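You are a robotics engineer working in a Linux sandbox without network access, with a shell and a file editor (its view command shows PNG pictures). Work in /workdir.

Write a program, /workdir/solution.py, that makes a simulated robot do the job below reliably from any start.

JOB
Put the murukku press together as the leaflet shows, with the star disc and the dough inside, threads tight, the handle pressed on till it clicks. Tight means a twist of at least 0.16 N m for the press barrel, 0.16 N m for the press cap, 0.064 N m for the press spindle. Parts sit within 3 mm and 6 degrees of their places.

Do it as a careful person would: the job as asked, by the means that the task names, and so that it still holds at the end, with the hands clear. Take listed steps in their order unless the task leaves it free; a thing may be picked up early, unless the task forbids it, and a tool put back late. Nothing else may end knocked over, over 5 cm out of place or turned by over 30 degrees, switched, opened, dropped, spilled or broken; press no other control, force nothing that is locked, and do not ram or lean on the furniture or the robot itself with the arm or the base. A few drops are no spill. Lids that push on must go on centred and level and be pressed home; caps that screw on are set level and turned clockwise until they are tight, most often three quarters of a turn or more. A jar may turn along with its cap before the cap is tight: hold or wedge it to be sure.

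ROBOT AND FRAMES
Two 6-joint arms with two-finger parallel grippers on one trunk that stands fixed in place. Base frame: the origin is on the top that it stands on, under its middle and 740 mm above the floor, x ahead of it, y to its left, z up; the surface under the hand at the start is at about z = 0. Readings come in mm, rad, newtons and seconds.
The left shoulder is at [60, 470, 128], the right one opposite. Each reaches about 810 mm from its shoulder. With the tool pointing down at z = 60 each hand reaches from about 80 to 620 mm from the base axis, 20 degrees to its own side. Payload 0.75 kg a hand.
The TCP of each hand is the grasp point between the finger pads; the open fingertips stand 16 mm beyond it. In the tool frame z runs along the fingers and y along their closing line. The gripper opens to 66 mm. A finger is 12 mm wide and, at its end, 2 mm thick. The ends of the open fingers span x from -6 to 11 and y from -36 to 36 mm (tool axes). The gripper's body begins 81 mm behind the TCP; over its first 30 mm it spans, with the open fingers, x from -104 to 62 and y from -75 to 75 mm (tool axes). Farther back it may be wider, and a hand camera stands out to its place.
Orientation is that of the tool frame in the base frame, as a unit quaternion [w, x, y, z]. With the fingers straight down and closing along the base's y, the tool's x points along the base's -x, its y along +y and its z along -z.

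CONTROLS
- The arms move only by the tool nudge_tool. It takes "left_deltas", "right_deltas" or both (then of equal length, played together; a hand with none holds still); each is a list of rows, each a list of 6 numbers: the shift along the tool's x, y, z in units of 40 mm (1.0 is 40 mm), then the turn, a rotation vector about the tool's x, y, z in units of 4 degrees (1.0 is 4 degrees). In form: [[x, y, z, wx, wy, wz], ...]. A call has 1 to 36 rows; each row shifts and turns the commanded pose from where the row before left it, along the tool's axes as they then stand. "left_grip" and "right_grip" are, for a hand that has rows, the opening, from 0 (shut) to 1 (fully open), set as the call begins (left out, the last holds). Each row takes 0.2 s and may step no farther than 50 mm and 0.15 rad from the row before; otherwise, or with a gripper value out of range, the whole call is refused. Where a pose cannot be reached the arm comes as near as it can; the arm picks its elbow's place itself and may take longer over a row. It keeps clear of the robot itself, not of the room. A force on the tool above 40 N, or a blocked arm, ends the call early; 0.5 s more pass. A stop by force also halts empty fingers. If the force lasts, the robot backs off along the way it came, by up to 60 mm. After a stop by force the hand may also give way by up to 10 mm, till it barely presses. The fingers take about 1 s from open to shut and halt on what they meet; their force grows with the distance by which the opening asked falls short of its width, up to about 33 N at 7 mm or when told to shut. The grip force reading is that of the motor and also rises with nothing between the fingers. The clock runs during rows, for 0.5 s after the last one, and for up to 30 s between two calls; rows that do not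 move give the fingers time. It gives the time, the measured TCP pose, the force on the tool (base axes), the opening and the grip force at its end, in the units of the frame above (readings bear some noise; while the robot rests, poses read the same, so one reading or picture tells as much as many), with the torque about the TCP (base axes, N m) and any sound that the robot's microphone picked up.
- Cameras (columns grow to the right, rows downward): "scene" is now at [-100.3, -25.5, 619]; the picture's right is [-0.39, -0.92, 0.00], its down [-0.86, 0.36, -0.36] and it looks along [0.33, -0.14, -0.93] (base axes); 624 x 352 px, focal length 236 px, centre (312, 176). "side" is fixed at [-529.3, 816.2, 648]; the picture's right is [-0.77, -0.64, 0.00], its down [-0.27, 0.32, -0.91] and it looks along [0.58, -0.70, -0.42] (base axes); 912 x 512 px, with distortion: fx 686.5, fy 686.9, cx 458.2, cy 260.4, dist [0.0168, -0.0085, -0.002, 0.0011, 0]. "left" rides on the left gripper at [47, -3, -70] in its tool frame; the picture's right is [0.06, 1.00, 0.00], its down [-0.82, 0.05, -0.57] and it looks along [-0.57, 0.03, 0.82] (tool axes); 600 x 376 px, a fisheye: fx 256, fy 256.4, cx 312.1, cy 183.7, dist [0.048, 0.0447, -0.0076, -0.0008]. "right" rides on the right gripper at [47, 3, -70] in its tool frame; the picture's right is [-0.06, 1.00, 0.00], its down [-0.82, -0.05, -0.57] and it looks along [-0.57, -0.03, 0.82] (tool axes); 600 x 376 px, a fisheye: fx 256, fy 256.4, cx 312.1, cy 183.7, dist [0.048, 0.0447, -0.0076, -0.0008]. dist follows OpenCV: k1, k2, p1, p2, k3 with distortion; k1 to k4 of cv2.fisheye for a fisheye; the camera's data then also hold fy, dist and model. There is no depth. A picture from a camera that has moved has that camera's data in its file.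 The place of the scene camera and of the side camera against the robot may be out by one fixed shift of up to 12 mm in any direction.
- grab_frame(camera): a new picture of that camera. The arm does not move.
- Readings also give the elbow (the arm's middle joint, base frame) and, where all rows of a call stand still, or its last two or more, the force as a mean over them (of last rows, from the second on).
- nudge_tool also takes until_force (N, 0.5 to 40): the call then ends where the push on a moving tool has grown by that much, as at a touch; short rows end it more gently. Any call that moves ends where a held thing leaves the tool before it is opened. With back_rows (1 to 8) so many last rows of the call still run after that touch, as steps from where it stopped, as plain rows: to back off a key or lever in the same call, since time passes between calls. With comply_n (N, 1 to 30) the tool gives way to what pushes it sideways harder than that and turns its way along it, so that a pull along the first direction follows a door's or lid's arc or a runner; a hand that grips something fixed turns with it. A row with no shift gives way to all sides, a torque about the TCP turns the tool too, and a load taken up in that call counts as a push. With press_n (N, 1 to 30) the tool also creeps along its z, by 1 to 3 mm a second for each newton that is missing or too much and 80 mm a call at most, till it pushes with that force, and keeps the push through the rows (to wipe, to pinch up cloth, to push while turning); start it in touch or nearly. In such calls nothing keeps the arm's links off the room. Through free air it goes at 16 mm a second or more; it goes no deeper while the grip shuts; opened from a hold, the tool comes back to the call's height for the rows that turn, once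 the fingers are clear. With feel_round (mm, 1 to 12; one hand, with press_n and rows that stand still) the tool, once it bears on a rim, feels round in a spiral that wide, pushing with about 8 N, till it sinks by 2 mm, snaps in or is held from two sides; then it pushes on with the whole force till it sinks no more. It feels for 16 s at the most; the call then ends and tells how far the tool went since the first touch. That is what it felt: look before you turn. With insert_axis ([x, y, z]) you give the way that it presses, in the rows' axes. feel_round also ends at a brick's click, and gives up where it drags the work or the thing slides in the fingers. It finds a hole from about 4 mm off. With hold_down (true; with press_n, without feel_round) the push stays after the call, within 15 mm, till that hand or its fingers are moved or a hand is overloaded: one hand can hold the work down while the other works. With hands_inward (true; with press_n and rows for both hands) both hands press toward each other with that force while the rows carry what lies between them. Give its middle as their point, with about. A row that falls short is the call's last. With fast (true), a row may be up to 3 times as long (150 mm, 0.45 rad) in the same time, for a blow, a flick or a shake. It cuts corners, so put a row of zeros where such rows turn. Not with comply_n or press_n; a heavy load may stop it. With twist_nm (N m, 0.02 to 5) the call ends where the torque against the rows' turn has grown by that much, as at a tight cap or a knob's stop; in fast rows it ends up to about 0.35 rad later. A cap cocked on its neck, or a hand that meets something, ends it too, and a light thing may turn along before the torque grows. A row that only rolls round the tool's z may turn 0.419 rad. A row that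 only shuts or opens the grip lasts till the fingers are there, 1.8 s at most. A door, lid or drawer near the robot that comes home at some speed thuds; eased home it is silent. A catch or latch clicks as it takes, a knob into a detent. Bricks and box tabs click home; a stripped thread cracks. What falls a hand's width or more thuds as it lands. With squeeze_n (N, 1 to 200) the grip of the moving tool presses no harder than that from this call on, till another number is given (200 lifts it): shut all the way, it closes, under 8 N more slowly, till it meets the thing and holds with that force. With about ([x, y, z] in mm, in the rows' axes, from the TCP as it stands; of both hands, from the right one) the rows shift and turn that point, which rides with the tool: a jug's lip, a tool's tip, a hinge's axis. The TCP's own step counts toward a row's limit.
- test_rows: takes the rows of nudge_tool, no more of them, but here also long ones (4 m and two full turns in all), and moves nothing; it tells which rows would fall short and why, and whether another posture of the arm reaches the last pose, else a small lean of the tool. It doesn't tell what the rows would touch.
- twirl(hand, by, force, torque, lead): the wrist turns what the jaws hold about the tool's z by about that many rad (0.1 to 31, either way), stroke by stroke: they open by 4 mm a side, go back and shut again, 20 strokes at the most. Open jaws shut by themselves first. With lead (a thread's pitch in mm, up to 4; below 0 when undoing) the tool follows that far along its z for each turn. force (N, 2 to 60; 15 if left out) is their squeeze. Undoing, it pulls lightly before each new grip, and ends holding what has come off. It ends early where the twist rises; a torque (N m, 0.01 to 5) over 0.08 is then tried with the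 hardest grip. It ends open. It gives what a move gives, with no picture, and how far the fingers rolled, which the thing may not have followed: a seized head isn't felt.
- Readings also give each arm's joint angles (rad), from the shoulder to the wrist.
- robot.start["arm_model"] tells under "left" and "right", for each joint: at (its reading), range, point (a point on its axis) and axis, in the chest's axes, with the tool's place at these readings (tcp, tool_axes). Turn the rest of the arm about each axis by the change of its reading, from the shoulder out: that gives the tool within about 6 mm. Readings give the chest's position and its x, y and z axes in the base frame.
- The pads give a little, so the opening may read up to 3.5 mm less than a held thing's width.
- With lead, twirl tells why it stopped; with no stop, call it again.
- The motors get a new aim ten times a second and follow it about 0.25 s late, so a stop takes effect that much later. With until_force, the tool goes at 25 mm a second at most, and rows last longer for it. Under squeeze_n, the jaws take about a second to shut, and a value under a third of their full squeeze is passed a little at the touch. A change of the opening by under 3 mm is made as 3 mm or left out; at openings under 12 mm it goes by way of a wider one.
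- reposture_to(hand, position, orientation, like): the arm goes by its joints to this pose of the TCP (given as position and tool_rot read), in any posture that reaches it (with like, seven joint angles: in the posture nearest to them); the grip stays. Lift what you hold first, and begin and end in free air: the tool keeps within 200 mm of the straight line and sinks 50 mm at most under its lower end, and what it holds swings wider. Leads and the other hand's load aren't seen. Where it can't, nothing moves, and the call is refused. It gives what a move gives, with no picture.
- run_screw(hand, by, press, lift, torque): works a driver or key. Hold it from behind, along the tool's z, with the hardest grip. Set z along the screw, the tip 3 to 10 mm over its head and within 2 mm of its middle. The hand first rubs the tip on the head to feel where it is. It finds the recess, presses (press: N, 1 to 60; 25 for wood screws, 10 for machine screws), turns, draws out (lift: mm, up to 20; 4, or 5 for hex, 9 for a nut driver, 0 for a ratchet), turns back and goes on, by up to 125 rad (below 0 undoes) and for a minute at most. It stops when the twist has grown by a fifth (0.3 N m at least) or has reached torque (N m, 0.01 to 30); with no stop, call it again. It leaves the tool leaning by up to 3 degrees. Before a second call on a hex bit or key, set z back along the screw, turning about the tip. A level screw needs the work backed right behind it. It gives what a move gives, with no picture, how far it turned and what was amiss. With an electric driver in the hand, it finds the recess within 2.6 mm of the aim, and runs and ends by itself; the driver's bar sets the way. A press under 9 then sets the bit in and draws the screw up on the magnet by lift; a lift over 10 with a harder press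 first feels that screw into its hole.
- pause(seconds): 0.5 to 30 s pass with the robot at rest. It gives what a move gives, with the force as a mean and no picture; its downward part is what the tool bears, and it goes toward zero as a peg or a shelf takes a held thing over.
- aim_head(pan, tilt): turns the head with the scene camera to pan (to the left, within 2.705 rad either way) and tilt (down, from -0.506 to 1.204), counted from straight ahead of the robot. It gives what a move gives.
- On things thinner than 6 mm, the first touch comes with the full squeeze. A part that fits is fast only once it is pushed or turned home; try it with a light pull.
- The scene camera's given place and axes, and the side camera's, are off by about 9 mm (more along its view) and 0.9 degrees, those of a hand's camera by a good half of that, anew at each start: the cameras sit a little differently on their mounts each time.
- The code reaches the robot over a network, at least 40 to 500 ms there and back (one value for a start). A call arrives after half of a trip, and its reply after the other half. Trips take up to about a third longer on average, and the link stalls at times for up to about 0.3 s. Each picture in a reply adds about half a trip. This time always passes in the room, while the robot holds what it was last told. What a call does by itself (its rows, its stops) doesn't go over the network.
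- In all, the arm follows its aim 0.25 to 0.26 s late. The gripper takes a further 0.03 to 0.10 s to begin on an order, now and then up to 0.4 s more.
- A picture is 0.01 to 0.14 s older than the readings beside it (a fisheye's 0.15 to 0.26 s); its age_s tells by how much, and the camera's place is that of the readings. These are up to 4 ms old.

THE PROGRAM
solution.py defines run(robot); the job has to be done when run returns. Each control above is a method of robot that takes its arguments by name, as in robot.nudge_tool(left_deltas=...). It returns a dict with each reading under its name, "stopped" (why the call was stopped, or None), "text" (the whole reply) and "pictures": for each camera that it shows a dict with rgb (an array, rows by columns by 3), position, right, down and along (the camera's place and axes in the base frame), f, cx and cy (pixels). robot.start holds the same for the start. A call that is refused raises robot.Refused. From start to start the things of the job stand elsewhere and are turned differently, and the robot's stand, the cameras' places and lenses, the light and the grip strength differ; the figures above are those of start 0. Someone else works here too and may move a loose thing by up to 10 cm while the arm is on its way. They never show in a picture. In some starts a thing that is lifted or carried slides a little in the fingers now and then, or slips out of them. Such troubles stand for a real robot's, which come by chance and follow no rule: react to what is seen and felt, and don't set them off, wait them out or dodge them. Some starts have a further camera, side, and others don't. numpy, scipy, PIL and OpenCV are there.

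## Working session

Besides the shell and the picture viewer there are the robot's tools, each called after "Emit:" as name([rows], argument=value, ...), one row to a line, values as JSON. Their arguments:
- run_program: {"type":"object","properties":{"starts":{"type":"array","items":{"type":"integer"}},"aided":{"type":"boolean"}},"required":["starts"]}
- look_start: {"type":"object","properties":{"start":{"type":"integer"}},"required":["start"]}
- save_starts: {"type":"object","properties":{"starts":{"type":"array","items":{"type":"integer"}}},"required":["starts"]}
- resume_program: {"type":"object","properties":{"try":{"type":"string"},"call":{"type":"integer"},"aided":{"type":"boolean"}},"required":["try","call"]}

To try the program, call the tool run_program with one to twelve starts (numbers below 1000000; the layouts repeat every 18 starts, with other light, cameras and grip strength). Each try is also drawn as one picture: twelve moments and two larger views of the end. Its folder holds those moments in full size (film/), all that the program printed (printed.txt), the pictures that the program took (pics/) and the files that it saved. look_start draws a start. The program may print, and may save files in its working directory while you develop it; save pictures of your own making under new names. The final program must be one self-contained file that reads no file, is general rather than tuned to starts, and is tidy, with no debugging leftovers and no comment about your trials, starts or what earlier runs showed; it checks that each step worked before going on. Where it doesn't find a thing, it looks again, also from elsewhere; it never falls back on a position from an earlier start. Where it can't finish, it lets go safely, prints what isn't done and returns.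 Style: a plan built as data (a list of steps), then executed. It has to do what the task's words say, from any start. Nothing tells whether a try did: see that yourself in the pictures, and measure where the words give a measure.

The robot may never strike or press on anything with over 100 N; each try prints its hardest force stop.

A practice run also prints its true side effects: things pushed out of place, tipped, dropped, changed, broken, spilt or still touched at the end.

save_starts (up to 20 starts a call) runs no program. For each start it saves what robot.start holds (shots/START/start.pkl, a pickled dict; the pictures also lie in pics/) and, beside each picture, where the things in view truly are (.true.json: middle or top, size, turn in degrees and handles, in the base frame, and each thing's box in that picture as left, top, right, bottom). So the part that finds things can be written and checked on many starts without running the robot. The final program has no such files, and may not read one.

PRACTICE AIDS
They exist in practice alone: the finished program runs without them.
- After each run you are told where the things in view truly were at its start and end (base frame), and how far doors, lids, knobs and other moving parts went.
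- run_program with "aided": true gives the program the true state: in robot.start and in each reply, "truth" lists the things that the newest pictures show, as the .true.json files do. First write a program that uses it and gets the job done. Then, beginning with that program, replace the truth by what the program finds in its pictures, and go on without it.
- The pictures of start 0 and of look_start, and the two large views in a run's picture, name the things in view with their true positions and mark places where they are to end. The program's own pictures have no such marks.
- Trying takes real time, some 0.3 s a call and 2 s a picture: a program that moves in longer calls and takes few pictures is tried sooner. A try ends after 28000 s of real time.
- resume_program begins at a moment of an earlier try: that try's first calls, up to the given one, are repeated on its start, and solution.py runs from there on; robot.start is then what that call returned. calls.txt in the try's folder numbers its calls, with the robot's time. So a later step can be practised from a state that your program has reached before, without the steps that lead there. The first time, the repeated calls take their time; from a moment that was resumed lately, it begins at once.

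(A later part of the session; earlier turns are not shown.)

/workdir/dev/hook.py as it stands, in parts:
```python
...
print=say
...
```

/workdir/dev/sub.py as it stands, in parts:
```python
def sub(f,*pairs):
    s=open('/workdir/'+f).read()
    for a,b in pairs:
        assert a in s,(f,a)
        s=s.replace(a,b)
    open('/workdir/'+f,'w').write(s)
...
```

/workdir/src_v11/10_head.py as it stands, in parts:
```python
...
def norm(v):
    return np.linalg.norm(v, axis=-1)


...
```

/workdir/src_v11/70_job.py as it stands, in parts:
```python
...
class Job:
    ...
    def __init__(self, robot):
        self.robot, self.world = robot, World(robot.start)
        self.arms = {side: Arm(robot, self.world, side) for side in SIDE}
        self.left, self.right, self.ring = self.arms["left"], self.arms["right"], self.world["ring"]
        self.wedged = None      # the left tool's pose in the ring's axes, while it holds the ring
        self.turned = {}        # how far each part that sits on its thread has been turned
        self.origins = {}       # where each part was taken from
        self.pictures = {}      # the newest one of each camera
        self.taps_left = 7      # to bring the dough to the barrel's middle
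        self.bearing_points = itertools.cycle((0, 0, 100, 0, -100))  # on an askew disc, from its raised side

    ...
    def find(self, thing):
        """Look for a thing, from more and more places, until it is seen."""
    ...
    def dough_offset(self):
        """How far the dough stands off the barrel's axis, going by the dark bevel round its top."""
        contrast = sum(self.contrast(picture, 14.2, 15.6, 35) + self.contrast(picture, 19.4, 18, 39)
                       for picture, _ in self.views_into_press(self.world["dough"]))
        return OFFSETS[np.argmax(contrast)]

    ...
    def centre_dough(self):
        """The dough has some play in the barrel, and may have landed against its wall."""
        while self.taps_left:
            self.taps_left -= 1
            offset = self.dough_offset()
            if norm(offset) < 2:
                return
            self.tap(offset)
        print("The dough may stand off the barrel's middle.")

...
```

```bash
cd /workdir && cat dev/t_init.py | head -30; for s in 80 81 82 83 85 86 87 88 89; do echo "== $s"; grep -E "^DD|DOUGH|STEP" runs/068_start$s/calls.log | awk '/^DD/{if($3!=l){printf "%s:%s ",$2,$3}; l=$3; next} /STEP/{printf "|%s %s| ",$4,$6; next} {printf "<%s %s %s %s> ",$4,$5,$6,$7}' | sed 's/.*|put dough|//'; echo; done
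```

```text
exec(open('/workdir/dev/lib.py').read())
for st in map(int,sys.argv[1:]):
    S=pickle.load(open(f'/workdir/shots/{st}/start.pkl','rb')); t0=time.time()
    W=World(S); pic=W.develop('scene',S['pictures']['scene']); W.take_stock(pic); seen=W.update(pic); T=start_truth(st)
    off=np.median([W[n].pose.p-T[n].p for n in T if W[n].base and n!='leaflet'],axis=0)
    bad=[f"{n}:{(W[n].pose.p-T[n].p-off).round()}" if W[n].base else f"{n}:NONE" for n in T if not W[n].base or norm(W[n].pose.p-T[n].p-off)>9]
    print(st,f'{time.time()-t0:.1f}s',bad,'unseen',[t.name for t in W.known() if t not in seen and t.name!='leaflet'],'missed',[t.name for t in W.known() if t.missed])
== 80
 182:-1,1 |have dough| <[-0.2 1.5] 1.5 true> |put piston| |set cap| 254:0,3 255:-1,2 |tighten cap| 263:-1,3 272:-1,2 286:0,2 288:-1,3 306:0,2 |set spindle| 338:-1,2 |tighten spindle| |set handle| |press handle| |take hands| 
== 81
 248:2,-1 |have dough| <[ 1.8 -1.2] 2.2> 264:2,-2 <[ 1.8 -2.5] 3.1> 277:0,0 278:1,-1 <[ 0.5 -0.5] 0.7> |put piston| |set cap| |tighten cap| 362:1,0 365:1,-1 383:1,0 384:1,-1 385:1,0 398:1,-1 |set spindle| 442:2,-1 443:1,-1 |tighten spindle| |set handle| |press handle| |take hands| 
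== 82
 263:1,0 |have dough| <[ 0.8 -0.5] 0.9> |put piston| 303:1,-1 |set cap| |tighten cap| 346:1,-2 352:0,-2 369:1,-2 386:0,-2 388:0,-1 |set spindle| |tighten spindle| 423:0,-2 |set handle| |press handle| |take hands| 
== 83
 212:2,-1 |have dough| <[ 1.8 -0.8] 1.9> |put piston| 251:2,0 |set cap| 283:1,0 |tighten cap| 296:2,0 313:1,-1 316:2,0 332:1,0 333:2,-1 |set spindle| 342:2,0 366:1,0 |tighten spindle| 404:1,-1 422:2,0 |set handle| 452:1,0 |press handle| |take hands| 
== 85
 211:2,2 |have dough| <[1. 1.5] 1.8 true> |put piston| |set cap| 279:1,2 |tighten cap| 284:2,2 294:2,1 295:2,2 296:1,2 311:2,2 312:2,1 313:2,2 |set spindle| |tighten spindle| 377:2,1 397:3,2 414:2,2 417:3,1 |set handle| |press handle| |take hands| 
== 86
 199:1,0 |have dough| <[1.2 0.2] 1.3 true> |put piston| 239:1,1 |set cap| 269:0,1 271:1,1 |tighten cap| 273:0,1 282:1,1 313:0,0 318:0,1 |set spindle| |tighten spindle| 373:0,0 385:0,1 |set handle| |press handle| |take hands| 
== 87
 202:0,2 |have dough| <[-0.2 1. ] 1.0> |put piston| 241:0,1 |set cap| 271:1,1 |tighten cap| 283:0,1 287:1,1 290:0,0 302:0,1 307:0,0 308:0,1 |set spindle| |tighten spindle| 365:0,0 375:1,1 377:0,1 |set handle| |press handle| |take hands| 
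== 88
 206:0,-1 |have dough| <[ 0.2 -1. ]> |put piston| |set cap| |tighten cap| 304:0,-2 306:0,-1 318:0,-2 322:0,-1 |set spindle| |tighten spindle| 375:0,-2 392:0,-1 427:0,-2 |set handle| |press handle| |take hands| 
== 89
 200:-1,-1 |have dough| <[-1. -0.5] 1.1 true> |put piston| |set cap| |tighten cap| 303:0,-1 304:-1,-1 322:-2,0 |set spindle| 355:-1,0 |tighten spindle| 402:-2,0 |set handle| 447:-1,0 |press handle| 452:-1,-1 |take hands| 
```

```bash
cd /workdir && export OMP_NUM_THREADS=1; python - <<'EOF'
import re,glob,numpy as np
first=[]
for f in sorted(glob.glob('runs/0[4-6]*/calls.log')):
    L=open(f).read(); E=[np.array(list(map(float,m.split()))) for m in re.findall(r'DOUGH \[([^\]]*)\]',L)]
    if not E: continue
    first.append(np.hypot(*E[0]))
    k=L.find('STEP set the spindle'); D=[list(map(int,m)) for m in re.findall(r'^DD \d+ (-?\d+),(-?\d+)',L[k:],re.M)] if k>0 else []
    end=np.mean(D,0) if D else None
    if len(E)>1 or end is not None and np.hypot(*end)>2.2: print(f[5:8],f.split('start')[1][:-10],' '.join(f'{np.hypot(*e):.1f}' for e in E),'end',None if end is None else round(float(np.hypot(*end)),1))
print(np.sort(first).round(1))
EOF
(python dev/t_init.py $(seq 100 125) > /tmp/a.txt 2>&1 & python dev/t_init.py $(seq 126 151) > /tmp/b.txt 2>&1; wait); cat /tmp/a.txt /tmp/b.txt | grep -E "disc['\:]"
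```

```text
042 47 2.5 0.7 end None
042 48 2.7 0.8 end None
042 50 2.7 1.8 end None
042 51 2.5 3.2 1.2 end None
042 52 2.5 1.0 end None
046 54 2.2 1.6 end None
046 61 2.1 2.5 0.5 end None
048 205 2.3 2.1 0.2 end None
049 58 2.3 0.3 end None
049 60 2.5 1.8 end None
050 64 2.6 0.8 end None
051 62 2.5 0.5 end None
051 64 3.0 1.8 end None
051 66 2.7 2.0 end None
052 71 2.1 1.1 end None
052 78 2.0 2.0 2.1 1.8 end None
068 81 2.2 3.1 0.7 end 1.4
068 85 1.8 end 3.0
[0.2 0.2 0.2 0.5 0.5 0.5 0.5 0.8 0.8 0.8 0.9 1.  1.  1.  1.1 1.2 1.3 1.4
 1.5 1.5 1.5 1.6 1.6 1.6 1.6 1.8 1.8 1.8 2.  2.  2.  2.1 2.1 2.2 2.2 2.3
 2.3 2.5 2.5 2.5 2.5 2.5 2.6 2.7 2.7 2.7 3. ]
103 4.3s ['disc:[ 7. -6. -0.]', 'dough:[ -7. -13.   0.]', 'cap:[6. 9. 0.]', 'handle:[-2. 12.  0.]', 'leaflet:[-20.   6.  -0.]', 'saucer:[ -4. -12.  -0.]', 'disc holder:[  8. -11.   0.]'] unseen [] missed []
133 4.1s ['disc:[  3. -11.  -0.]', 'dough:[-11. -17.   0.]', 'leaflet:[-22.  -3.   0.]', 'saucer:[ -9. -16.   0.]'] unseen [] missed []
135 4.1s ['disc:[  1. -10.   0.]', 'dough:[ -5. -13.   0.]', 'piston:[9. 5. 0.]', 'cap:[ 7.  9. -0.]', 'handle:[ 1. 11.  0.]', 'leaflet:[-24.  -8.   0.]', 'saucer:[ -4. -11.  -0.]'] unseen [] missed []
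147 4.2s ['disc:[  2. -10.  -0.]', 'dough:[-8. -8.  0.]', 'cap:[6. 7. 0.]', 'handle:[-1. 11.  0.]', 'leaflet:[-19.   3.  -0.]', 'saucer:[-8. -8. -0.]', 'disc holder:[  1. -11.  -0.]'] unseen [] missed []
```

```bash
cd /workdir && python - <<'EOF'
exec(open('dev/sub.py').read())
sub('src/70_job.py',('''        self.taps_left = 7      # to bring the dough to the barrel's middle
''','''        self.dough_limits = iter((1.5, 1.5, 1.7, 1.9, 2, 2, 2.2, 2.4))  # its offset, tap after tap
'''),('''        while self.taps_left:
            self.taps_left -= 1
            offset = self.dough_offset()
            if norm(offset) < 2:
''','''        for limit in self.dough_limits:
            offset = self.dough_offset()
            if norm(offset) < limit:
'''))
EOF
awk 'length>120' src/*.py; ./build.py dev/hook.py; python -c "import solution"
```

```text
(no output)
```

Emit:
run_program(starts=[84,90,91,92,93,94,95,96], aided=true)

```text
start 84: the program ran to its end; ended at 979 s after 464 calls; force stops 0; side effects: none; picture: runs/069_start84/film.png
truly, at the start (base frame, mm): press foot ring middle [128.0, -19.0, 12.0], turned -54.0 degrees; star disc middle [7.0, 208.0, 28.0], turned -94.0 degrees; roll of dough middle [167.0, 305.0, 40.0], turned -91.0 degrees; press piston middle [-74.0, -104.0, 16.0], turned -104.0 degrees; press barrel middle [206.0, 176.0, 53.0], turned -78.0 degrees; press cap middle [-2.0, -304.0, 13.0], turned -120.0 degrees; press spindle middle [199.0, -159.0, 63.0], turned -119.0 degrees; press handle middle [143.0, -259.0, 28.0], turned -119.0 degrees; murukku press leaflet middle [416.0, -52.0, 133.0], turned -102.0 degrees; spindle holder middle [163.0, -224.0, 19.0], turned -119.0 degrees; steel saucer middle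 [167.0, 305.0, 6.0], turned -91.0 degrees; ribbon disc middle [2.0, 125.0, 28.0], turned -94.0 degrees; fine-hole disc middle [12.0, 291.0, 28.0], turned -94.0 degrees; disc holder middle [7.0, 208.0, 13.0], turned -94.0 degrees
truly, at the end (base frame, mm): press foot ring middle [105.0, -20.0, 12.0], turned -91.0 degrees; star disc middle [104.0, -20.0, 6.0], turned -113.0 degrees; roll of dough middle [105.0, -20.0, 42.0], turned -138.0 degrees; press piston middle [105.0, -21.0, 93.0], turned 119.0 degrees; press barrel middle [105.0, -20.0, 60.0], turned -154.0 degrees; press cap middle [105.0, -20.0, 115.0], turned -8.0 degrees; press spindle middle [105.0, -20.0, 160.0], turned 43.0 degrees; press handle middle [105.0, -20.0, 213.0], turned -91.0 degrees; steel saucer middle [167.0, 305.0, 6.0], turned -91.0 degrees; fine-hole disc middle [12.0, 291.0, 28.0], turned -94.0 degrees; spindle holder middle [162.0, -225.0, 19.0], turned -119.0 degrees; disc holder middle [7.0, 208.0, 13.0], turned -94.0 degrees; ribbon disc middle [2.0, 125.0, 28.0], turned -94.0 degrees; murukku press leaflet middle [416.0, -52.0, 133.0], turned -102.0 degrees
@76 set the barrel into the ring: the barrel did not go in
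@464 The press is assembled.

start 90: the program ran to its end; ended at 1035 s after 511 calls; force stops 0; side effects: none; picture: runs/069_start90/film.png
truly, at the start (base frame, mm): press foot ring middle [119.0, -76.0, 12.0], turned -119.0 degrees; star disc middle [66.0, 207.0, 28.0], turned -91.0 degrees; roll of dough middle [239.0, 274.0, 40.0], turned -86.0 degrees; press piston middle [68.0, -217.0, 16.0], turned -105.0 degrees; press barrel middle [179.0, 141.0, 53.0], turned -104.0 degrees; press cap middle [6.0, -296.0, 13.0], turned -81.0 degrees; press spindle middle [261.0, -247.0, 63.0], turned -103.0 degrees; press handle middle [235.0, -359.0, 28.0], turned -103.0 degrees; murukku press leaflet middle [423.0, 54.0, 133.0], turned -90.0 degrees; steel saucer middle [239.0, 274.0, 6.0], turned -86.0 degrees; spindle holder middle [244.0, -320.0, 19.0], turned -103.0 degrees; ribbon disc middle [65.0, 124.0, 28.0], turned -91.0 degrees; disc holder middle [66.0, 207.0, 13.0], turned -91.0 degrees; fine-hole disc middle [68.0, 290.0, 28.0], turned -91.0 degrees
truly, at the end (base frame, mm): press foot ring middle [102.0, -39.0, 12.0], turned -150.0 degrees; star disc middle [103.0, -39.0, 6.0], turned -61.0 degrees; roll of dough middle [102.0, -40.0, 42.0], turned -162.0 degrees; press piston middle [102.0, -39.0, 93.0], turned -108.0 degrees; press barrel middle [102.0, -39.0, 60.0], turned -119.0 degrees; press cap middle [102.0, -39.0, 115.0], turned 52.0 degrees; press spindle middle [102.0, -39.0, 160.0], turned 30.0 degrees; press handle middle [102.0, -39.0, 213.0], turned -150.0 degrees; fine-hole disc middle [68.0, 290.0, 28.0], turned -91.0 degrees; steel saucer middle [239.0, 274.0, 6.0], turned -86.0 degrees; disc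 holder middle [66.0, 207.0, 13.0], turned -91.0 degrees; spindle holder middle [243.0, -321.0, 19.0], turned -103.0 degrees; ribbon disc middle [65.0, 124.0, 28.0], turned -91.0 degrees; murukku press leaflet middle [423.0, 54.0, 133.0], turned -90.0 degrees
@511 The press is assembled.

start 91: the program ran to its end; ended at 1114 s after 472 calls; force stops 0; side effects: none; picture: runs/069_start91/film.png
truly, at the start (base frame, mm): press foot ring middle [113.0, -11.0, 12.0], turned -106.0 degrees; star disc middle [30.0, 237.0, 28.0], turned -95.0 degrees; roll of dough middle [325.0, 175.0, 40.0], turned -81.0 degrees; press piston middle [40.0, -187.0, 16.0], turned -79.0 degrees; press barrel middle [223.0, 17.0, 53.0], turned -96.0 degrees; press cap middle [67.0, -269.0, 13.0], turned -88.0 degrees; press spindle middle [159.0, -195.0, 63.0], turned -78.0 degrees; press handle middle [183.0, -308.0, 28.0], turned -78.0 degrees; murukku press leaflet middle [416.0, -160.0, 133.0], turned -96.0 degrees; steel saucer middle [325.0, 175.0, 6.0], turned -81.0 degrees; spindle holder middle [175.0, -268.0, 19.0], turned -78.0 degrees; ribbon disc middle [23.0, 154.0, 28.0], turned -95.0 degrees; disc holder middle [30.0, 237.0, 13.0], turned -95.0 degrees; fine-hole disc middle [37.0, 319.0, 28.0], turned -95.0 degrees
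truly, at the end (base frame, mm): press foot ring middle [103.0, -15.0, 12.0], turned -119.0 degrees; star disc middle [103.0, -14.0, 6.0], turned 27.0 degrees; roll of dough middle [103.0, -15.0, 42.0], turned -133.0 degrees; press piston middle [102.0, -14.0, 93.0], turned -100.0 degrees; press barrel middle [103.0, -15.0, 60.0], turned -119.0 degrees; press cap middle [103.0, -15.0, 115.0], turned 69.0 degrees; press spindle middle [103.0, -15.0, 160.0], turned 73.0 degrees; press handle middle [103.0, -15.0, 214.0], turned -120.0 degrees; spindle holder middle [175.0, -269.0, 19.0], turned -78.0 degrees; fine-hole disc middle [37.0, 319.0, 28.0], turned -95.0 degrees; disc holder middle [30.0, 237.0, 13.0], turned -95.0 degrees; ribbon disc middle [23.0, 154.0, 28.0], turned -95.0 degrees; steel saucer middle [325.0, 175.0, 6.0], turned -81.0 degrees; murukku press leaflet middle [416.0, -160.0, 133.0], turned -96.0 degrees
@472 The press is assembled.

start 92: the program ran to its end; ended at 1236 s after 527 calls; force stops 0; side effects: none; picture: runs/069_start92/film.png
truly, at the start (base frame, mm): press foot ring middle [133.0, -65.0, 12.0], turned -95.0 degrees; star disc middle [-15.0, 236.0, 28.0], turned -84.0 degrees; roll of dough middle [285.0, 163.0, 40.0], turned -80.0 degrees; press piston middle [-72.0, -80.0, 16.0], turned -114.0 degrees; press barrel middle [84.0, 66.0, 53.0], turned -84.0 degrees; press cap middle [63.0, -304.0, 13.0], turned -98.0 degrees; press spindle middle [206.0, -186.0, 63.0], turned -98.0 degrees; press handle middle [189.0, -300.0, 28.0], turned -98.0 degrees; murukku press leaflet middle [406.0, -158.0, 133.0], turned -82.0 degrees; steel saucer middle [285.0, 163.0, 6.0], turned -80.0 degrees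; spindle holder middle [195.0, -260.0, 19.0], turned -98.0 degrees; ribbon disc middle [-7.0, 154.0, 28.0], turned -84.0 degrees; disc holder middle [-15.0, 236.0, 13.0], turned -84.0 degrees; fine-hole disc middle [-24.0, 319.0, 28.0], turned -84.0 degrees
truly, at the end (base frame, mm): press foot ring middle [118.0, -32.0, 12.0], turned -111.0 degrees; star disc middle [118.0, -32.0, 6.0], turned -56.0 degrees; roll of dough middle [118.0, -32.0, 42.0], turned -166.0 degrees; press piston middle [118.0, -32.0, 93.0], turned -153.0 degrees; press barrel middle [118.0, -32.0, 60.0], turned -80.0 degrees; press cap middle [118.0, -32.0, 115.0], turned 51.0 degrees; press spindle middle [118.0, -32.0, 160.0], turned 73.0 degrees; press handle middle [118.0, -32.0, 214.0], turned -111.0 degrees; spindle holder middle [195.0, -261.0, 19.0], turned -98.0 degrees; steel saucer middle [285.0, 163.0, 6.0], turned -80.0 degrees; fine-hole disc middle [-24.0, 319.0, 28.0], turned -84.0 degrees; murukku press leaflet middle [406.0, -158.0, 133.0], turned -82.0 degrees; disc holder middle [-16.0, 236.0, 13.0], turned -84.0 degrees; ribbon disc middle [-7.0, 154.0, 28.0], turned -84.0 degrees
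@257 put the piston onto the dough: the piston is not where it was
@527 The press is assembled.

start 93: the program ran to its end; ended at 1131 s after 483 calls; force stops 0; side effects: none; picture: runs/069_start93/film.png
truly, at the start (base frame, mm): press foot ring middle [128.0, -50.0, 12.0], turned -119.0 degrees; star disc middle [-23.0, 195.0, 28.0], turned -93.0 degrees; roll of dough middle [249.0, 226.0, 40.0], turned -81.0 degrees; press piston middle [14.0, -170.0, 16.0], turned -53.0 degrees; press barrel middle [246.0, 67.0, 53.0], turned -115.0 degrees; press cap middle [66.0, -296.0, 13.0], turned -79.0 degrees; press spindle middle [203.0, -189.0, 63.0], turned -65.0 degrees; press handle middle [251.0, -293.0, 28.0], turned -65.0 degrees; murukku press leaflet middle [461.0, -68.0, 133.0], turned -97.0 degrees; spindle holder middle [235.0, -257.0, 19.0], turned -65.0 degrees; steel saucer middle [249.0, 226.0, 6.0], turned -81.0 degrees; ribbon disc middle [-28.0, 112.0, 28.0], turned -93.0 degrees; disc holder middle [-23.0, 195.0, 13.0], turned -93.0 degrees; fine-hole disc middle [-18.0, 278.0, 28.0], turned -93.0 degrees
truly, at the end (base frame, mm): press foot ring middle [123.0, -28.0, 12.0], turned -130.0 degrees; star disc middle [124.0, -29.0, 6.0], turned -74.0 degrees; roll of dough middle [123.0, -28.0, 42.0], turned -143.0 degrees; press piston middle [124.0, -29.0, 93.0], turned -73.0 degrees; press barrel middle [123.0, -28.0, 60.0], turned -140.0 degrees; press cap middle [123.0, -28.0, 115.0], turned 57.0 degrees; press spindle middle [123.0, -28.0, 160.0], turned 105.0 degrees; press handle middle [123.0, -28.0, 213.0], turned -130.0 degrees; spindle holder middle [233.0, -258.0, 19.0], turned -65.0 degrees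; steel saucer middle [249.0, 226.0, 6.0], turned -81.0 degrees; fine-hole disc middle [-18.0, 278.0, 28.0], turned -93.0 degrees; disc holder middle [-23.0, 195.0, 13.0], turned -93.0 degrees; ribbon disc middle [-28.0, 112.0, 28.0], turned -93.0 degrees; murukku press leaflet middle [461.0, -68.0, 133.0], turned -97.0 degrees
@483 The press is assembled.

start 94: the program ran to its end; ended at 1195 s after 486 calls; force stops 0; side effects: none; picture: runs/069_start94/film.png
truly, at the start (base frame, mm): press foot ring middle [185.0, -57.0, 12.0], turned -95.0 degrees; star disc middle [34.0, 225.0, 28.0], turned -70.0 degrees; roll of dough middle [221.0, 305.0, 40.0], turned -75.0 degrees; press piston middle [54.0, -99.0, 16.0], turned -81.0 degrees; press barrel middle [202.0, 116.0, 53.0], turned -99.0 degrees; press cap middle [-37.0, -284.0, 13.0], turned -77.0 degrees; press spindle middle [248.0, -217.0, 63.0], turned -119.0 degrees; press handle middle [192.0, -317.0, 28.0], turned -119.0 degrees; murukku press leaflet middle [447.0, 79.0, 133.0], turned -81.0 degrees; spindle holder middle [211.0, -282.0, 19.0], turned -119.0 degrees; steel saucer middle [221.0, 305.0, 6.0], turned -75.0 degrees; ribbon disc middle [63.0, 148.0, 28.0], turned -70.0 degrees; disc holder middle [34.0, 225.0, 13.0], turned -70.0 degrees; fine-hole disc middle [5.0, 303.0, 28.0], turned -70.0 degrees
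truly, at the end (base frame, mm): press foot ring middle [164.0, -15.0, 12.0], turned -121.0 degrees; star disc middle [164.0, -14.0, 6.0], turned -66.0 degrees; roll of dough middle [163.0, -15.0, 42.0], turned -109.0 degrees; press piston middle [163.0, -15.0, 93.0], turned -104.0 degrees; press barrel middle [164.0, -15.0, 60.0], turned -125.0 degrees; press cap middle [164.0, -15.0, 115.0], turned 21.0 degrees; press spindle middle [164.0, -15.0, 160.0], turned 44.0 degrees; press handle middle [164.0, -15.0, 213.0], turned -121.0 degrees; spindle holder middle [211.0, -282.0, 19.0], turned -119.0 degrees; steel saucer middle [221.0, 305.0, 6.0], turned -75.0 degrees; fine-hole disc middle [5.0, 303.0, 28.0], turned -70.0 degrees; ribbon disc middle [63.0, 148.0, 28.0], turned -70.0 degrees; disc holder middle [34.0, 225.0, 13.0], turned -70.0 degrees; murukku press leaflet middle [447.0, 79.0, 133.0], turned -81.0 degrees
@486 The press is assembled.

start 95: the program ran to its end; ended at 1018 s after 438 calls; force stops 0; side effects: none; picture: runs/069_start95/film.png
truly, at the start (base frame, mm): press foot ring middle [183.0, -13.0, 12.0], turned -96.0 degrees; star disc middle [-18.0, 197.0, 28.0], turned -83.0 degrees; roll of dough middle [170.0, 299.0, 40.0], turned -117.0 degrees; press piston middle [76.0, -54.0, 16.0], turned -98.0 degrees; press barrel middle [221.0, 130.0, 53.0], turned -79.0 degrees; press cap middle [8.0, -241.0, 13.0], turned -61.0 degrees; press spindle middle [214.0, -138.0, 63.0], turned -89.0 degrees; press handle middle [216.0, -253.0, 28.0], turned -89.0 degrees; murukku press leaflet middle [432.0, -117.0, 133.0], turned -105.0 degrees; spindle holder middle [215.0, -213.0, 19.0], turned -89.0 degrees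; steel saucer middle [170.0, 299.0, 6.0], turned -117.0 degrees; ribbon disc middle [-8.0, 114.0, 28.0], turned -83.0 degrees
truly, at the end (base frame, mm): press foot ring middle [164.0, -10.0, 12.0], turned -118.0 degrees; star disc middle [164.0, -10.0, 6.0], turned -77.0 degrees; roll of dough middle [164.0, -9.0, 42.0], turned -127.0 degrees; press piston middle [164.0, -10.0, 93.0], turned 143.0 degrees; press barrel middle [164.0, -10.0, 60.0], turned -112.0 degrees; press cap middle [164.0, -10.0, 115.0], turned 62.0 degrees; press spindle middle [164.0, -10.0, 160.0], turned 72.0 degrees; press handle middle [164.0, -10.0, 214.0], turned -119.0 degrees; steel saucer middle [170.0, 299.0, 6.0], turned -117.0 degrees; spindle holder middle [215.0, -213.0, 19.0], turned -89.0 degrees; fine-hole disc middle [-27.0, 279.0, 28.0], turned -83.0 degrees; disc holder middle [-18.0, 197.0, 13.0], turned -83.0 degrees; ribbon disc middle [-8.0, 114.0, 28.0], turned -83.0 degrees; murukku press leaflet middle [432.0, -117.0, 133.0], turned -105.0 degrees
@438 The press is assembled.

start 96: the program ran to its end; ended at 979 s after 456 calls; force stops 0; side effects: none; picture: runs/069_start96/film.png
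truly, at the start (base frame, mm): press foot ring middle [104.0, 12.0, 12.0], turned -81.0 degrees; star disc middle [20.0, 223.0, 28.0], turned -85.0 degrees; roll of dough middle [177.0, 268.0, 40.0], turned -89.0 degrees; press piston middle [67.0, -160.0, 16.0], turned -66.0 degrees; press barrel middle [131.0, 130.0, 53.0], turned -103.0 degrees; press cap middle [-29.0, -282.0, 13.0], turned -60.0 degrees; press spindle middle [203.0, -135.0, 63.0], turned -88.0 degrees; press handle middle [207.0, -250.0, 28.0], turned -88.0 degrees; murukku press leaflet middle [366.0, 98.0, 133.0], turned -91.0 degrees; steel saucer middle [177.0, 268.0, 6.0], turned -89.0 degrees; ribbon disc middle [27.0, 141.0, 28.0], turned -85.0 degrees; spindle holder middle [205.0, -210.0, 19.0], turned -88.0 degrees; fine-hole disc middle [14.0, 306.0, 28.0], turned -85.0 degrees; disc holder middle [20.0, 223.0, 13.0], turned -85.0 degrees
truly, at the end (base frame, mm): press foot ring middle [91.0, 6.0, 12.0], turned -110.0 degrees; star disc middle [91.0, 6.0, 6.0], turned 33.0 degrees; roll of dough middle [92.0, 6.0, 42.0], turned -140.0 degrees; press piston middle [91.0, 5.0, 93.0], turned -80.0 degrees; press barrel middle [91.0, 6.0, 60.0], turned -150.0 degrees; press cap middle [91.0, 6.0, 115.0], turned 37.0 degrees; press spindle middle [91.0, 6.0, 160.0], turned 90.0 degrees; press handle middle [91.0, 6.0, 213.0], turned -112.0 degrees; steel saucer middle [177.0, 268.0, 6.0], turned -89.0 degrees; spindle holder middle [204.0, -212.0, 19.0], turned -88.0 degrees; fine-hole disc middle [14.0, 306.0, 28.0], turned -85.0 degrees; disc holder middle [20.0, 223.0, 13.0], turned -85.0 degrees; ribbon disc middle [27.0, 141.0, 28.0], turned -85.0 degrees; murukku press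 leaflet middle [366.0, 98.0, 133.0], turned -91.0 degrees
@456 The press is assembled.
```

```bash
cd /workdir && sed -n 1,60p src/10_head.py; cat src/60_arm.py; ./build.py; python - <<'EOF'
import ast,re,collections
src=open('solution.py').read(); T=ast.parse(src)
words=collections.Counter(re.findall(r'[A-Za-z_]\w*',src))
for n in ast.walk(T):
    names=[]
    if isinstance(n,(ast.FunctionDef,ast.ClassDef)): names=[n.name]
    elif isinstance(n,ast.Name) and isinstance(n.ctx,ast.Store): names=[n.id]
    elif isinstance(n,ast.Attribute) and isinstance(n.ctx,ast.Store): names=[n.attr]
    elif isinstance(n,ast.alias): names=[n.asname or n.name]
    for x in names:
        if words[x]==1 and not x.startswith('__'): print('unused',x)
    if isinstance(n,ast.FunctionDef):
        loads={m.id for m in ast.walk(n) if isinstance(m,ast.Name) and isinstance(m.ctx,ast.Load)}
        st={m.id for m in ast.walk(n) if isinstance(m,ast.Name) and isinstance(m.ctx,ast.Store)}|{a.arg for a in n.args.args}
        u=st-loads-{'_','self'}
        if u: print(n.name,u)
EOF
```

```text
"""Assemble the murukku press: ring, star disc, barrel, dough, piston, cap, spindle, handle.

The joint readings are some degrees off, so one filter estimates the arms' errors, the cameras'
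mounts and the poses of all things from the outlines that the pictures show. The job itself is
the list PLAN at the end of this file. Units are mm, rad and N; z points up.
"""
import contextlib
import functools
import itertools
import types
import typing

import cv2
import numpy as np
from scipy.linalg import block_diag
from scipy.optimize import linprog
from scipy.spatial.transform import Rotation

DEG = np.pi / 180
EX, EY, EZ = np.eye(3)
SIDE = {"left": 1, "right": -1}


class Failed(Exception):
    """A step did not work out."""


# ---------------------------------------------------------------------------------------------
# Geometry
# ---------------------------------------------------------------------------------------------

def rot(vector):
    return cv2.Rodrigues(np.array(vector, float).reshape(3, 1))[0]


def rotvec(matrix):
    return Rotation.from_matrix(matrix).as_rotvec()


def norm(v):
    return np.linalg.norm(v, axis=-1)


def unit(v):
    return v / (norm(v)[..., None] + 1e-12)


def wrap(angle, period=2 * np.pi):
    return (angle + period / 2) % period - period / 2


def heading(angle):
    return np.array([np.cos(angle), np.sin(angle), 0.0])


def ramp(x, zero, one):
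    return np.clip((x - zero) / (one - zero), 0, 1)


def twists(point, axes=np.eye(3)):
# ---------------------------------------------------------------------------------------------
# Motion
# ---------------------------------------------------------------------------------------------

def row(a, b):
    """The nudge_tool row from one commanded pose to the next."""
    step = a.step_to(b)
    return [float(v) for v in np.r_[step[:3] @ a.R / 40, step[3:] @ a.R / (4 * DEG)]]


def eased(length, pace):
    """Shares of a way, row by row, that begin and end gently."""
    count = int(np.ceil(length / pace * np.pi / 2)) + 1
    return (1 - np.cos(np.pi * np.arange(1, count + 1) / count)) / 2


class Arm:
    """Moves one hand to true poses.

    A joint rests off its command by gravity and friction. That lag, after turning up and after
    turning down, is added to the command; what remains is corrected from the readings.
    """

    LAG = np.array([[-5.5, 3, 4, -2, -1.5, -3.5], [5.5, 0, 17, 2, 1.5, 3.5]]) / 1000
    LAG_PER_METRE = np.outer([10, 55], np.eye(6)[1]) / 1000
    STIFFNESS = np.array([43, 265, 227, 10, 37, 10]) * 1000
    LARGE = np.arange(6) < 3

    def __init__(self, robot, world, side):
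        self.robot, self.world, self.side = robot, world, side
        self.hand = world.hands[side]
        self.links = self.hand.links
        self.clockwise = self.links.clockwise
        self.reply = robot.start
        self.choice, self.shunned = None, []     # the pose chosen last, and those that led to trouble
        self.lose_step()

    def lag(self, angles):
        points = self.links.forward(angles)[1]
        return self.LAG + self.LAG_PER_METRE * norm((points[4] - points[1])[:2]) / 1000

    def lose_step(self):
        """The command has been set to the measured pose; the next free moves show it more exactly."""
        self.command = self.links.read - np.clip(0, *self.lag(self.links.read))

    def take_in(self, reply):
        self.reply = reply
        self.world.heard += reply["text"].partition("heard:")[2]
        for hand in self.world.hands.values():
            hand.take_readings(reply)

    def send(self, commands, **options):
        """Play joint commands as rows; tells why they were stopped, if so."""
        poses = [self.links.forward(command)[0] for command in [self.command, *commands]]
        rows, stopped = [row(a, b) for a, b in zip(poses, poses[1:])], None
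        while rows and not stopped:
            self.take_in(self.robot.nudge_tool(**{self.side + "_deltas": rows[:36]}, **options))
            rows, stopped = rows[36:], self.reply["stopped"]
            self.command = commands[len(commands) - len(rows) - 1]
            if stopped:
                self.lose_step()
            elif "out of reach" in self.reply["text"]:
                self.regain_step()
                raise Failed(f"the {self.side} arm fell short")
        if "left the tool" in (stopped or ""):
            self.hand.held_width = np.inf
        if self.hand.lost_hold:
            raise Failed(f"the {self.hand.held.name} slipped out of the {self.side} hand")
        return stopped

    def regain_step(self):
        """Command the arm to where it is."""
        place, turn, angles = (self.reply[f"{self.side}_{key}"] for key in ("position", "tool_rot", "joint angles"))
        self.command = self.links.read
        with contextlib.suppress(self.robot.Refused):
            self.take_in(self.robot.reposture_to(hand=self.side, position=place, orientation=turn, like=angles))

    def angles_for(self, pose, near=None):
        """The joint readings at which the tool truly has this pose, or None."""
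        links = self.links
        near = links.read if near is None else near
        angles = links.inverse((pose @ self.hand.own.inv()).shifted(-links.shift), near + links.offsets)
        if angles is None:
            return None
        angles = angles - links.offsets
        inside = (angles > links.limits[:, 0] + 0.05) & (angles < links.limits[:, 1] - 0.05)
        plain = angles[2] > 0.28 and abs(angles[3]) < 2.5 and angles[4] > 0.2
        return angles if inside.all() and plain else None

    def posture_for(self, pose):
        """As angles_for, but whatever the posture is now."""
        guess = self.links.guess(pose.shifted(-self.links.shift))
        return None if guess is None else self.angles_for(pose, guess - self.links.offsets)

    def posture_over(self, point, roll=0.0):
        """Joint readings for the fingers straight down at a point, with a given roll of the wrist."""
        dx, dy = (point - self.links.points[0])[:2]
        angles = self.posture_for(hand_at(point, np.arctan2(dy, dx)))
        return None if angles is None else np.r_[angles[:5], roll]

    def pose_at(self, angles):
        return self.links.forward(angles + self.links.offsets)[0].shifted(self.links.shift) @ self.hand.own

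    def drive(self, path, free=True, **options):
        """Go through a list of joint readings. Unless free, something may hold the tool back."""
        links, commands = self.links, [self.command]
        start = turned_at = links.read
        way = np.zeros(6)
        for angles in path:
            turning = abs(angles - turned_at) > 0.0008
            way[turning] = np.sign(angles - turned_at)[turning]
            turned_at = np.where(turning, angles, turned_at)
            up, down = self.lag(angles)
            commands.append(np.where(way > 0, angles - up, np.where(way < 0, angles - down, commands[-1])))
        if free:
            # Left at the verge of sliding, the large joints would creep on.
            commands += [commands[-1]] * 2 + [np.where(self.LARGE, angles - (up + down) / 2, commands[-1])]
        stopped = self.send(commands[1:], **options)
        if stopped or (free and norm(np.array(self.reply[self.side + "_force"])) > 12):
            raise Failed(f"the {self.side} hand met something")
        if free:
            miss = links.read - path[-1]
            trust = np.where((abs(links.read - start) > 0.03) | (abs(miss) > 0.012), 0.85, 0.6)
            self.command = self.command + miss * trust * (way != 0)

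    def press(self, force, rows=3):
        """Bear down where the tool is, with no push to any side."""
        angles = self.links.read
        (up, down), J = self.lag(angles), self.links.rates(angles)[1]
        wrench = np.r_[self.reply[self.side + "_force"], 1000 * np.array(self.reply[self.side + "_torque"])]
        goal = angles - (up + down) / 2
        goal[1:3] = (self.command + wrench @ J / self.STIFFNESS)[1:3]
        goal[1] += (force > 0 and wrench[2] < 2) * (down - up)[1] / 2
        goal -= force * J[2] / self.STIFFNESS
        rows = max(rows, int(norm(goal - self.command) / 0.03))
        self.send([*np.linspace(self.command, goal, rows + 1)[1:], goal, goal])

    def turn(self, angle, pace, sink=0.0, **options):
        """Roll the tool clockwise and lower it by sink on the way."""
        change = np.zeros(6)
        change[1], change[5] = -sink / self.links.rates(self.links.read)[1][2, 1], self.clockwise * angle
        count = int(np.ceil(abs(angle) / pace))
        return self.send(np.linspace(self.command, self.command + change, count + 1)[1:], **options)

    def flick(self, shift):
        """Dart toward a shift, and come to rest half way."""
        turn = np.linalg.solve(self.links.rates(self.links.read)[1], np.r_[shift, 0, 0, 0])
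        self.drive([self.links.read + share * turn for share in (1, 0.5, 0.5)], free=False, fast=True)

    def slide(self, goal, pace=12, free=True):
        """Go straight to a pose."""
        start = self.hand.pose
        step, path = start.step_to(goal), [self.links.read]
        for share in eased(max(norm(step[:3]), norm(step[3:]) * pace / 0.11), pace):
            path.append(self.angles_for(start.moved(step * share), path[-1]))
            if path[-1] is None:
                raise Failed(f"the {self.side} arm cannot reach {goal.p.round()}")
        self.drive(path[1:], free)

    def settle(self, goal, within=1.0, tip=(0, 0, 0), height=1.5):
        """Bring the tool, or a point that rides with it, to a pose closely. Gives the miss."""
        for attempt in range(9):
            pose = self.hand.pose
            step, lever = pose.step_to(goal), pose.R @ tip
            miss = step[:3] + np.cross(step[3:], lever)
            slack = 1 + attempt / 4
            coarse = (abs(miss[2]) > height * slack or norm(miss[:2]) > 3.5 * slack
                      or norm(step[3:5]) > 1.2 * DEG * slack or abs(miss[:2] @ pose.R[:2, 2]) > within * slack)
            turned = abs(step[5]) > 1.2 * DEG
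            if attempt == 8 or not (coarse or turned or norm(miss[:2]) > within):
                return miss
            # The large joints stick, so the wrist takes over what is too fine for them.
            J = self.links.rates(self.links.read + self.links.offsets)[1]
            J[:3] += np.cross(J[3:].T, lever).T
            weights = np.array([1, 1, 0.7, 40, 40, 20])
            J, wanted = J * weights[:, None], np.r_[miss, step[3:]] * weights
            turn = np.linalg.solve(J.T @ J + np.eye(6), J.T @ wanted)
            used = abs(turn) > np.array([3, 3, 3, 0, 0, 12]) / 1000
            used &= coarse | ~self.LARGE
            turn[:] = 0
            turn[used] = np.linalg.solve(J[:, used].T @ J[:, used] + np.eye(used.sum()), J[:, used].T @ wanted)
            self.drive([self.links.read + turn * share for share in eased(max(norm(miss), 60 * norm(turn)), 6)])

    def reach(self, goal, within=1.0, pace=12, **tolerances):
        self.slide(goal, pace)
        return self.settle(goal, within, **tolerances)

    def grip(self, width, squeeze=200):
        self.send([self.command], **{self.side + "_grip": min(width / 66, 1.0), "squeeze_n": squeeze})
        self.send([self.command] * 2)
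        return self.hand.width

    def gaps(self, angles, obstacles, width=None):
        """Distances of hand, forearm and load from the table and from each obstacle."""
        hand, pose = self.hand, self.pose_at(angles)
        points = pose @ hand_shape(round(hand.width if width is None else width)).surface
        joints = self.links.forward(angles + self.links.offsets)[1] + self.links.shift
        forearm = np.linspace(joints[2], joints[4], 10)[:, None] + 35 * np.vstack([np.eye(3), -np.eye(3)])
        points = np.vstack([points, *forearm])
        if hand.held:
            points = np.vstack([points, pose @ hand.held.own @ hand.held.shape.surface])
        return np.array([points[:, 2].min()] + [shape.gap(at.local(points)) for shape, at in obstacles])

    def strain(self, angles, roll=None):
        """A cost for a posture with the wrist wrung, nearly straight, or far from a given roll."""
        rolled = angles[5]
        return (3 * abs(angles[3]) + 40 * max(0.5 - angles[4], angles[4] - 2.0, 0) + 200 * max(abs(rolled) - 2.92, 0)
                + (2 * abs(rolled) + abs(rolled - self.links.read[5]) if roll is None else 3 * abs(rolled - roll)))

    def choose(self, options, but=(), width=lambda key: None, roll=None, penalty=lambda key: 0):
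        """Of some options, each a list of tool poses, the key of that with most room and least strain."""
        obstacles, best, chosen = self.world.obstacles(self.hand, but), np.inf, None
        for key in sorted(options, key=penalty):
            if penalty(key) > best:
                break
            postures = [self.posture_for(pose) for pose in options[key]]
            if all(angles is not None for angles in postures):
                gaps = np.min([self.gaps(angles, obstacles, width(key)) for angles in postures], axis=0)
                steps = [options[key][0].step_to(pose) for pose in self.shunned]
                cost = (penalty(key) + self.strain(postures[0], roll) + (np.maximum(25 - gaps, 0) ** 2).sum() / 12
                        + 20 * sum(norm(step[:3]) < 8 and norm(step[3:]) < 20 * DEG for step in steps))
                if gaps[0] > -2 and gaps[1:].min() > 0.5 and cost < best:
                    best, chosen = cost, key
        if chosen is None:
            raise Failed(f"no room for the {self.side} hand")
        self.choice = options[chosen][0]
        return chosen

    def shun_choice(self):
        if self.choice:
            self.shunned.append(self.choice)
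        self.choice = None

    def has_room(self, pose, room):
        angles = self.posture_for(pose)
        return angles is not None and self.gaps(angles, self.world.obstacles(self.hand)).min() > room

    def between(self, a, b):
        """Joint readings row by row from a to b."""
        poses = [self.links.forward(a + (b - a) * share)[0] for share in np.linspace(0, 1, 5)]
        steps = np.array([p.step_to(q) for p, q in zip(poses, poses[1:])])
        length = 4 * max(norm(steps[:, :3]).max() / 32, norm(steps[:, 3:]).max() / 0.125)
        return [a + (b - a) * share for share in eased(length, 1)]

    def rise_to(self, height):
        """Lift the hand by shoulder and wrist, which works even where the arm is stretched."""
        ways = [self.links.read - lift * np.array([0, 1, 0, 0, 0.7, 0]) for lift in np.arange(0, 0.45, 0.02)]
        goal = min(ways, key=lambda angles: abs(self.pose_at(angles).p[2] - height))
        self.drive(self.between(self.links.read, goal))

    def travel(self, goal, margin=15):
        """Go to a pose, or to joint readings, by the shortest route that keeps clear of everything."""
        goal = self.posture_for(goal) if isinstance(goal, Pose) else goal
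        if goal is None:
            raise Failed(f"the {self.side} arm does not reach so far")
        obstacles, start = self.world.obstacles(self.hand), self.links.read

        nodes = {("start", 0): start, ("goal", 0): goal}
        for (end, _), angles in list(nodes.items()):
            pose = self.pose_at(angles)
            nodes |= {(end, rise): self.angles_for(pose.raised(rise), angles) for rise in (25, 55, 90, 130, 180)}
            if pose.tilt < 160 * DEG:
                nodes |= {(end, -back): self.angles_for(drawn_back(pose, back), angles) for back in (50, 110)}
        for x, y, z in itertools.product((-40, 130, 220), (130, 250), (170, 260)):
            nodes["via", x, y, z] = self.posture_over(np.array([x, SIDE[self.side] * y, z]), (start[5] + goal[5]) / 2)
        places = {key: self.pose_at(angles).p for key, angles in nodes.items() if angles is not None}
        ups, downs, vias = ([key for key in places if key[0] == kind] for kind in ("start", "goal", "via"))
        routes = [list(dict.fromkeys([("start", 0), up, *via, down, ("goal", 0)]))
                  for up in ups for down in downs for via in [()] + [(v,) for v in vias]]
        routes.sort(key=lambda route: sum(norm(places[a] - places[b]) + 30 for a, b in zip(route, route[1:])))
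        ends = {key: self.gaps(nodes[key], obstacles).min() for key in (("start", 0), ("goal", 0))}

        @functools.lru_cache(maxsize=None)
        def lack(a, b):
            """How much a leg comes nearer than it should; close to a tight end less is asked."""
            worst = 0.0
            for angles in self.between(nodes[a], nodes[b])[::-1]:
                place = self.pose_at(angles).p
                asked = min([margin] + [gap - 2 + 0.2 * norm(place - places[key]) for key, gap in ends.items()])
                worst = max(worst, asked - self.gaps(angles, obstacles).min())
                if worst > 0.6 * margin:
                    break
            return worst

        for allowed in (0, 0.3 * margin, 0.6 * margin):
            for route in routes:
                legs = list(zip(route, route[1:]))
                if all(lack(a, b) <= allowed for a, b in legs):
                    return self.drive([angles for a, b in legs for angles in self.between(nodes[a], nodes[b])])
        raise Failed(f"no clear way for the {self.side} hand to {places['goal', 0].round()}")
unused run
outline {'eye'}
```

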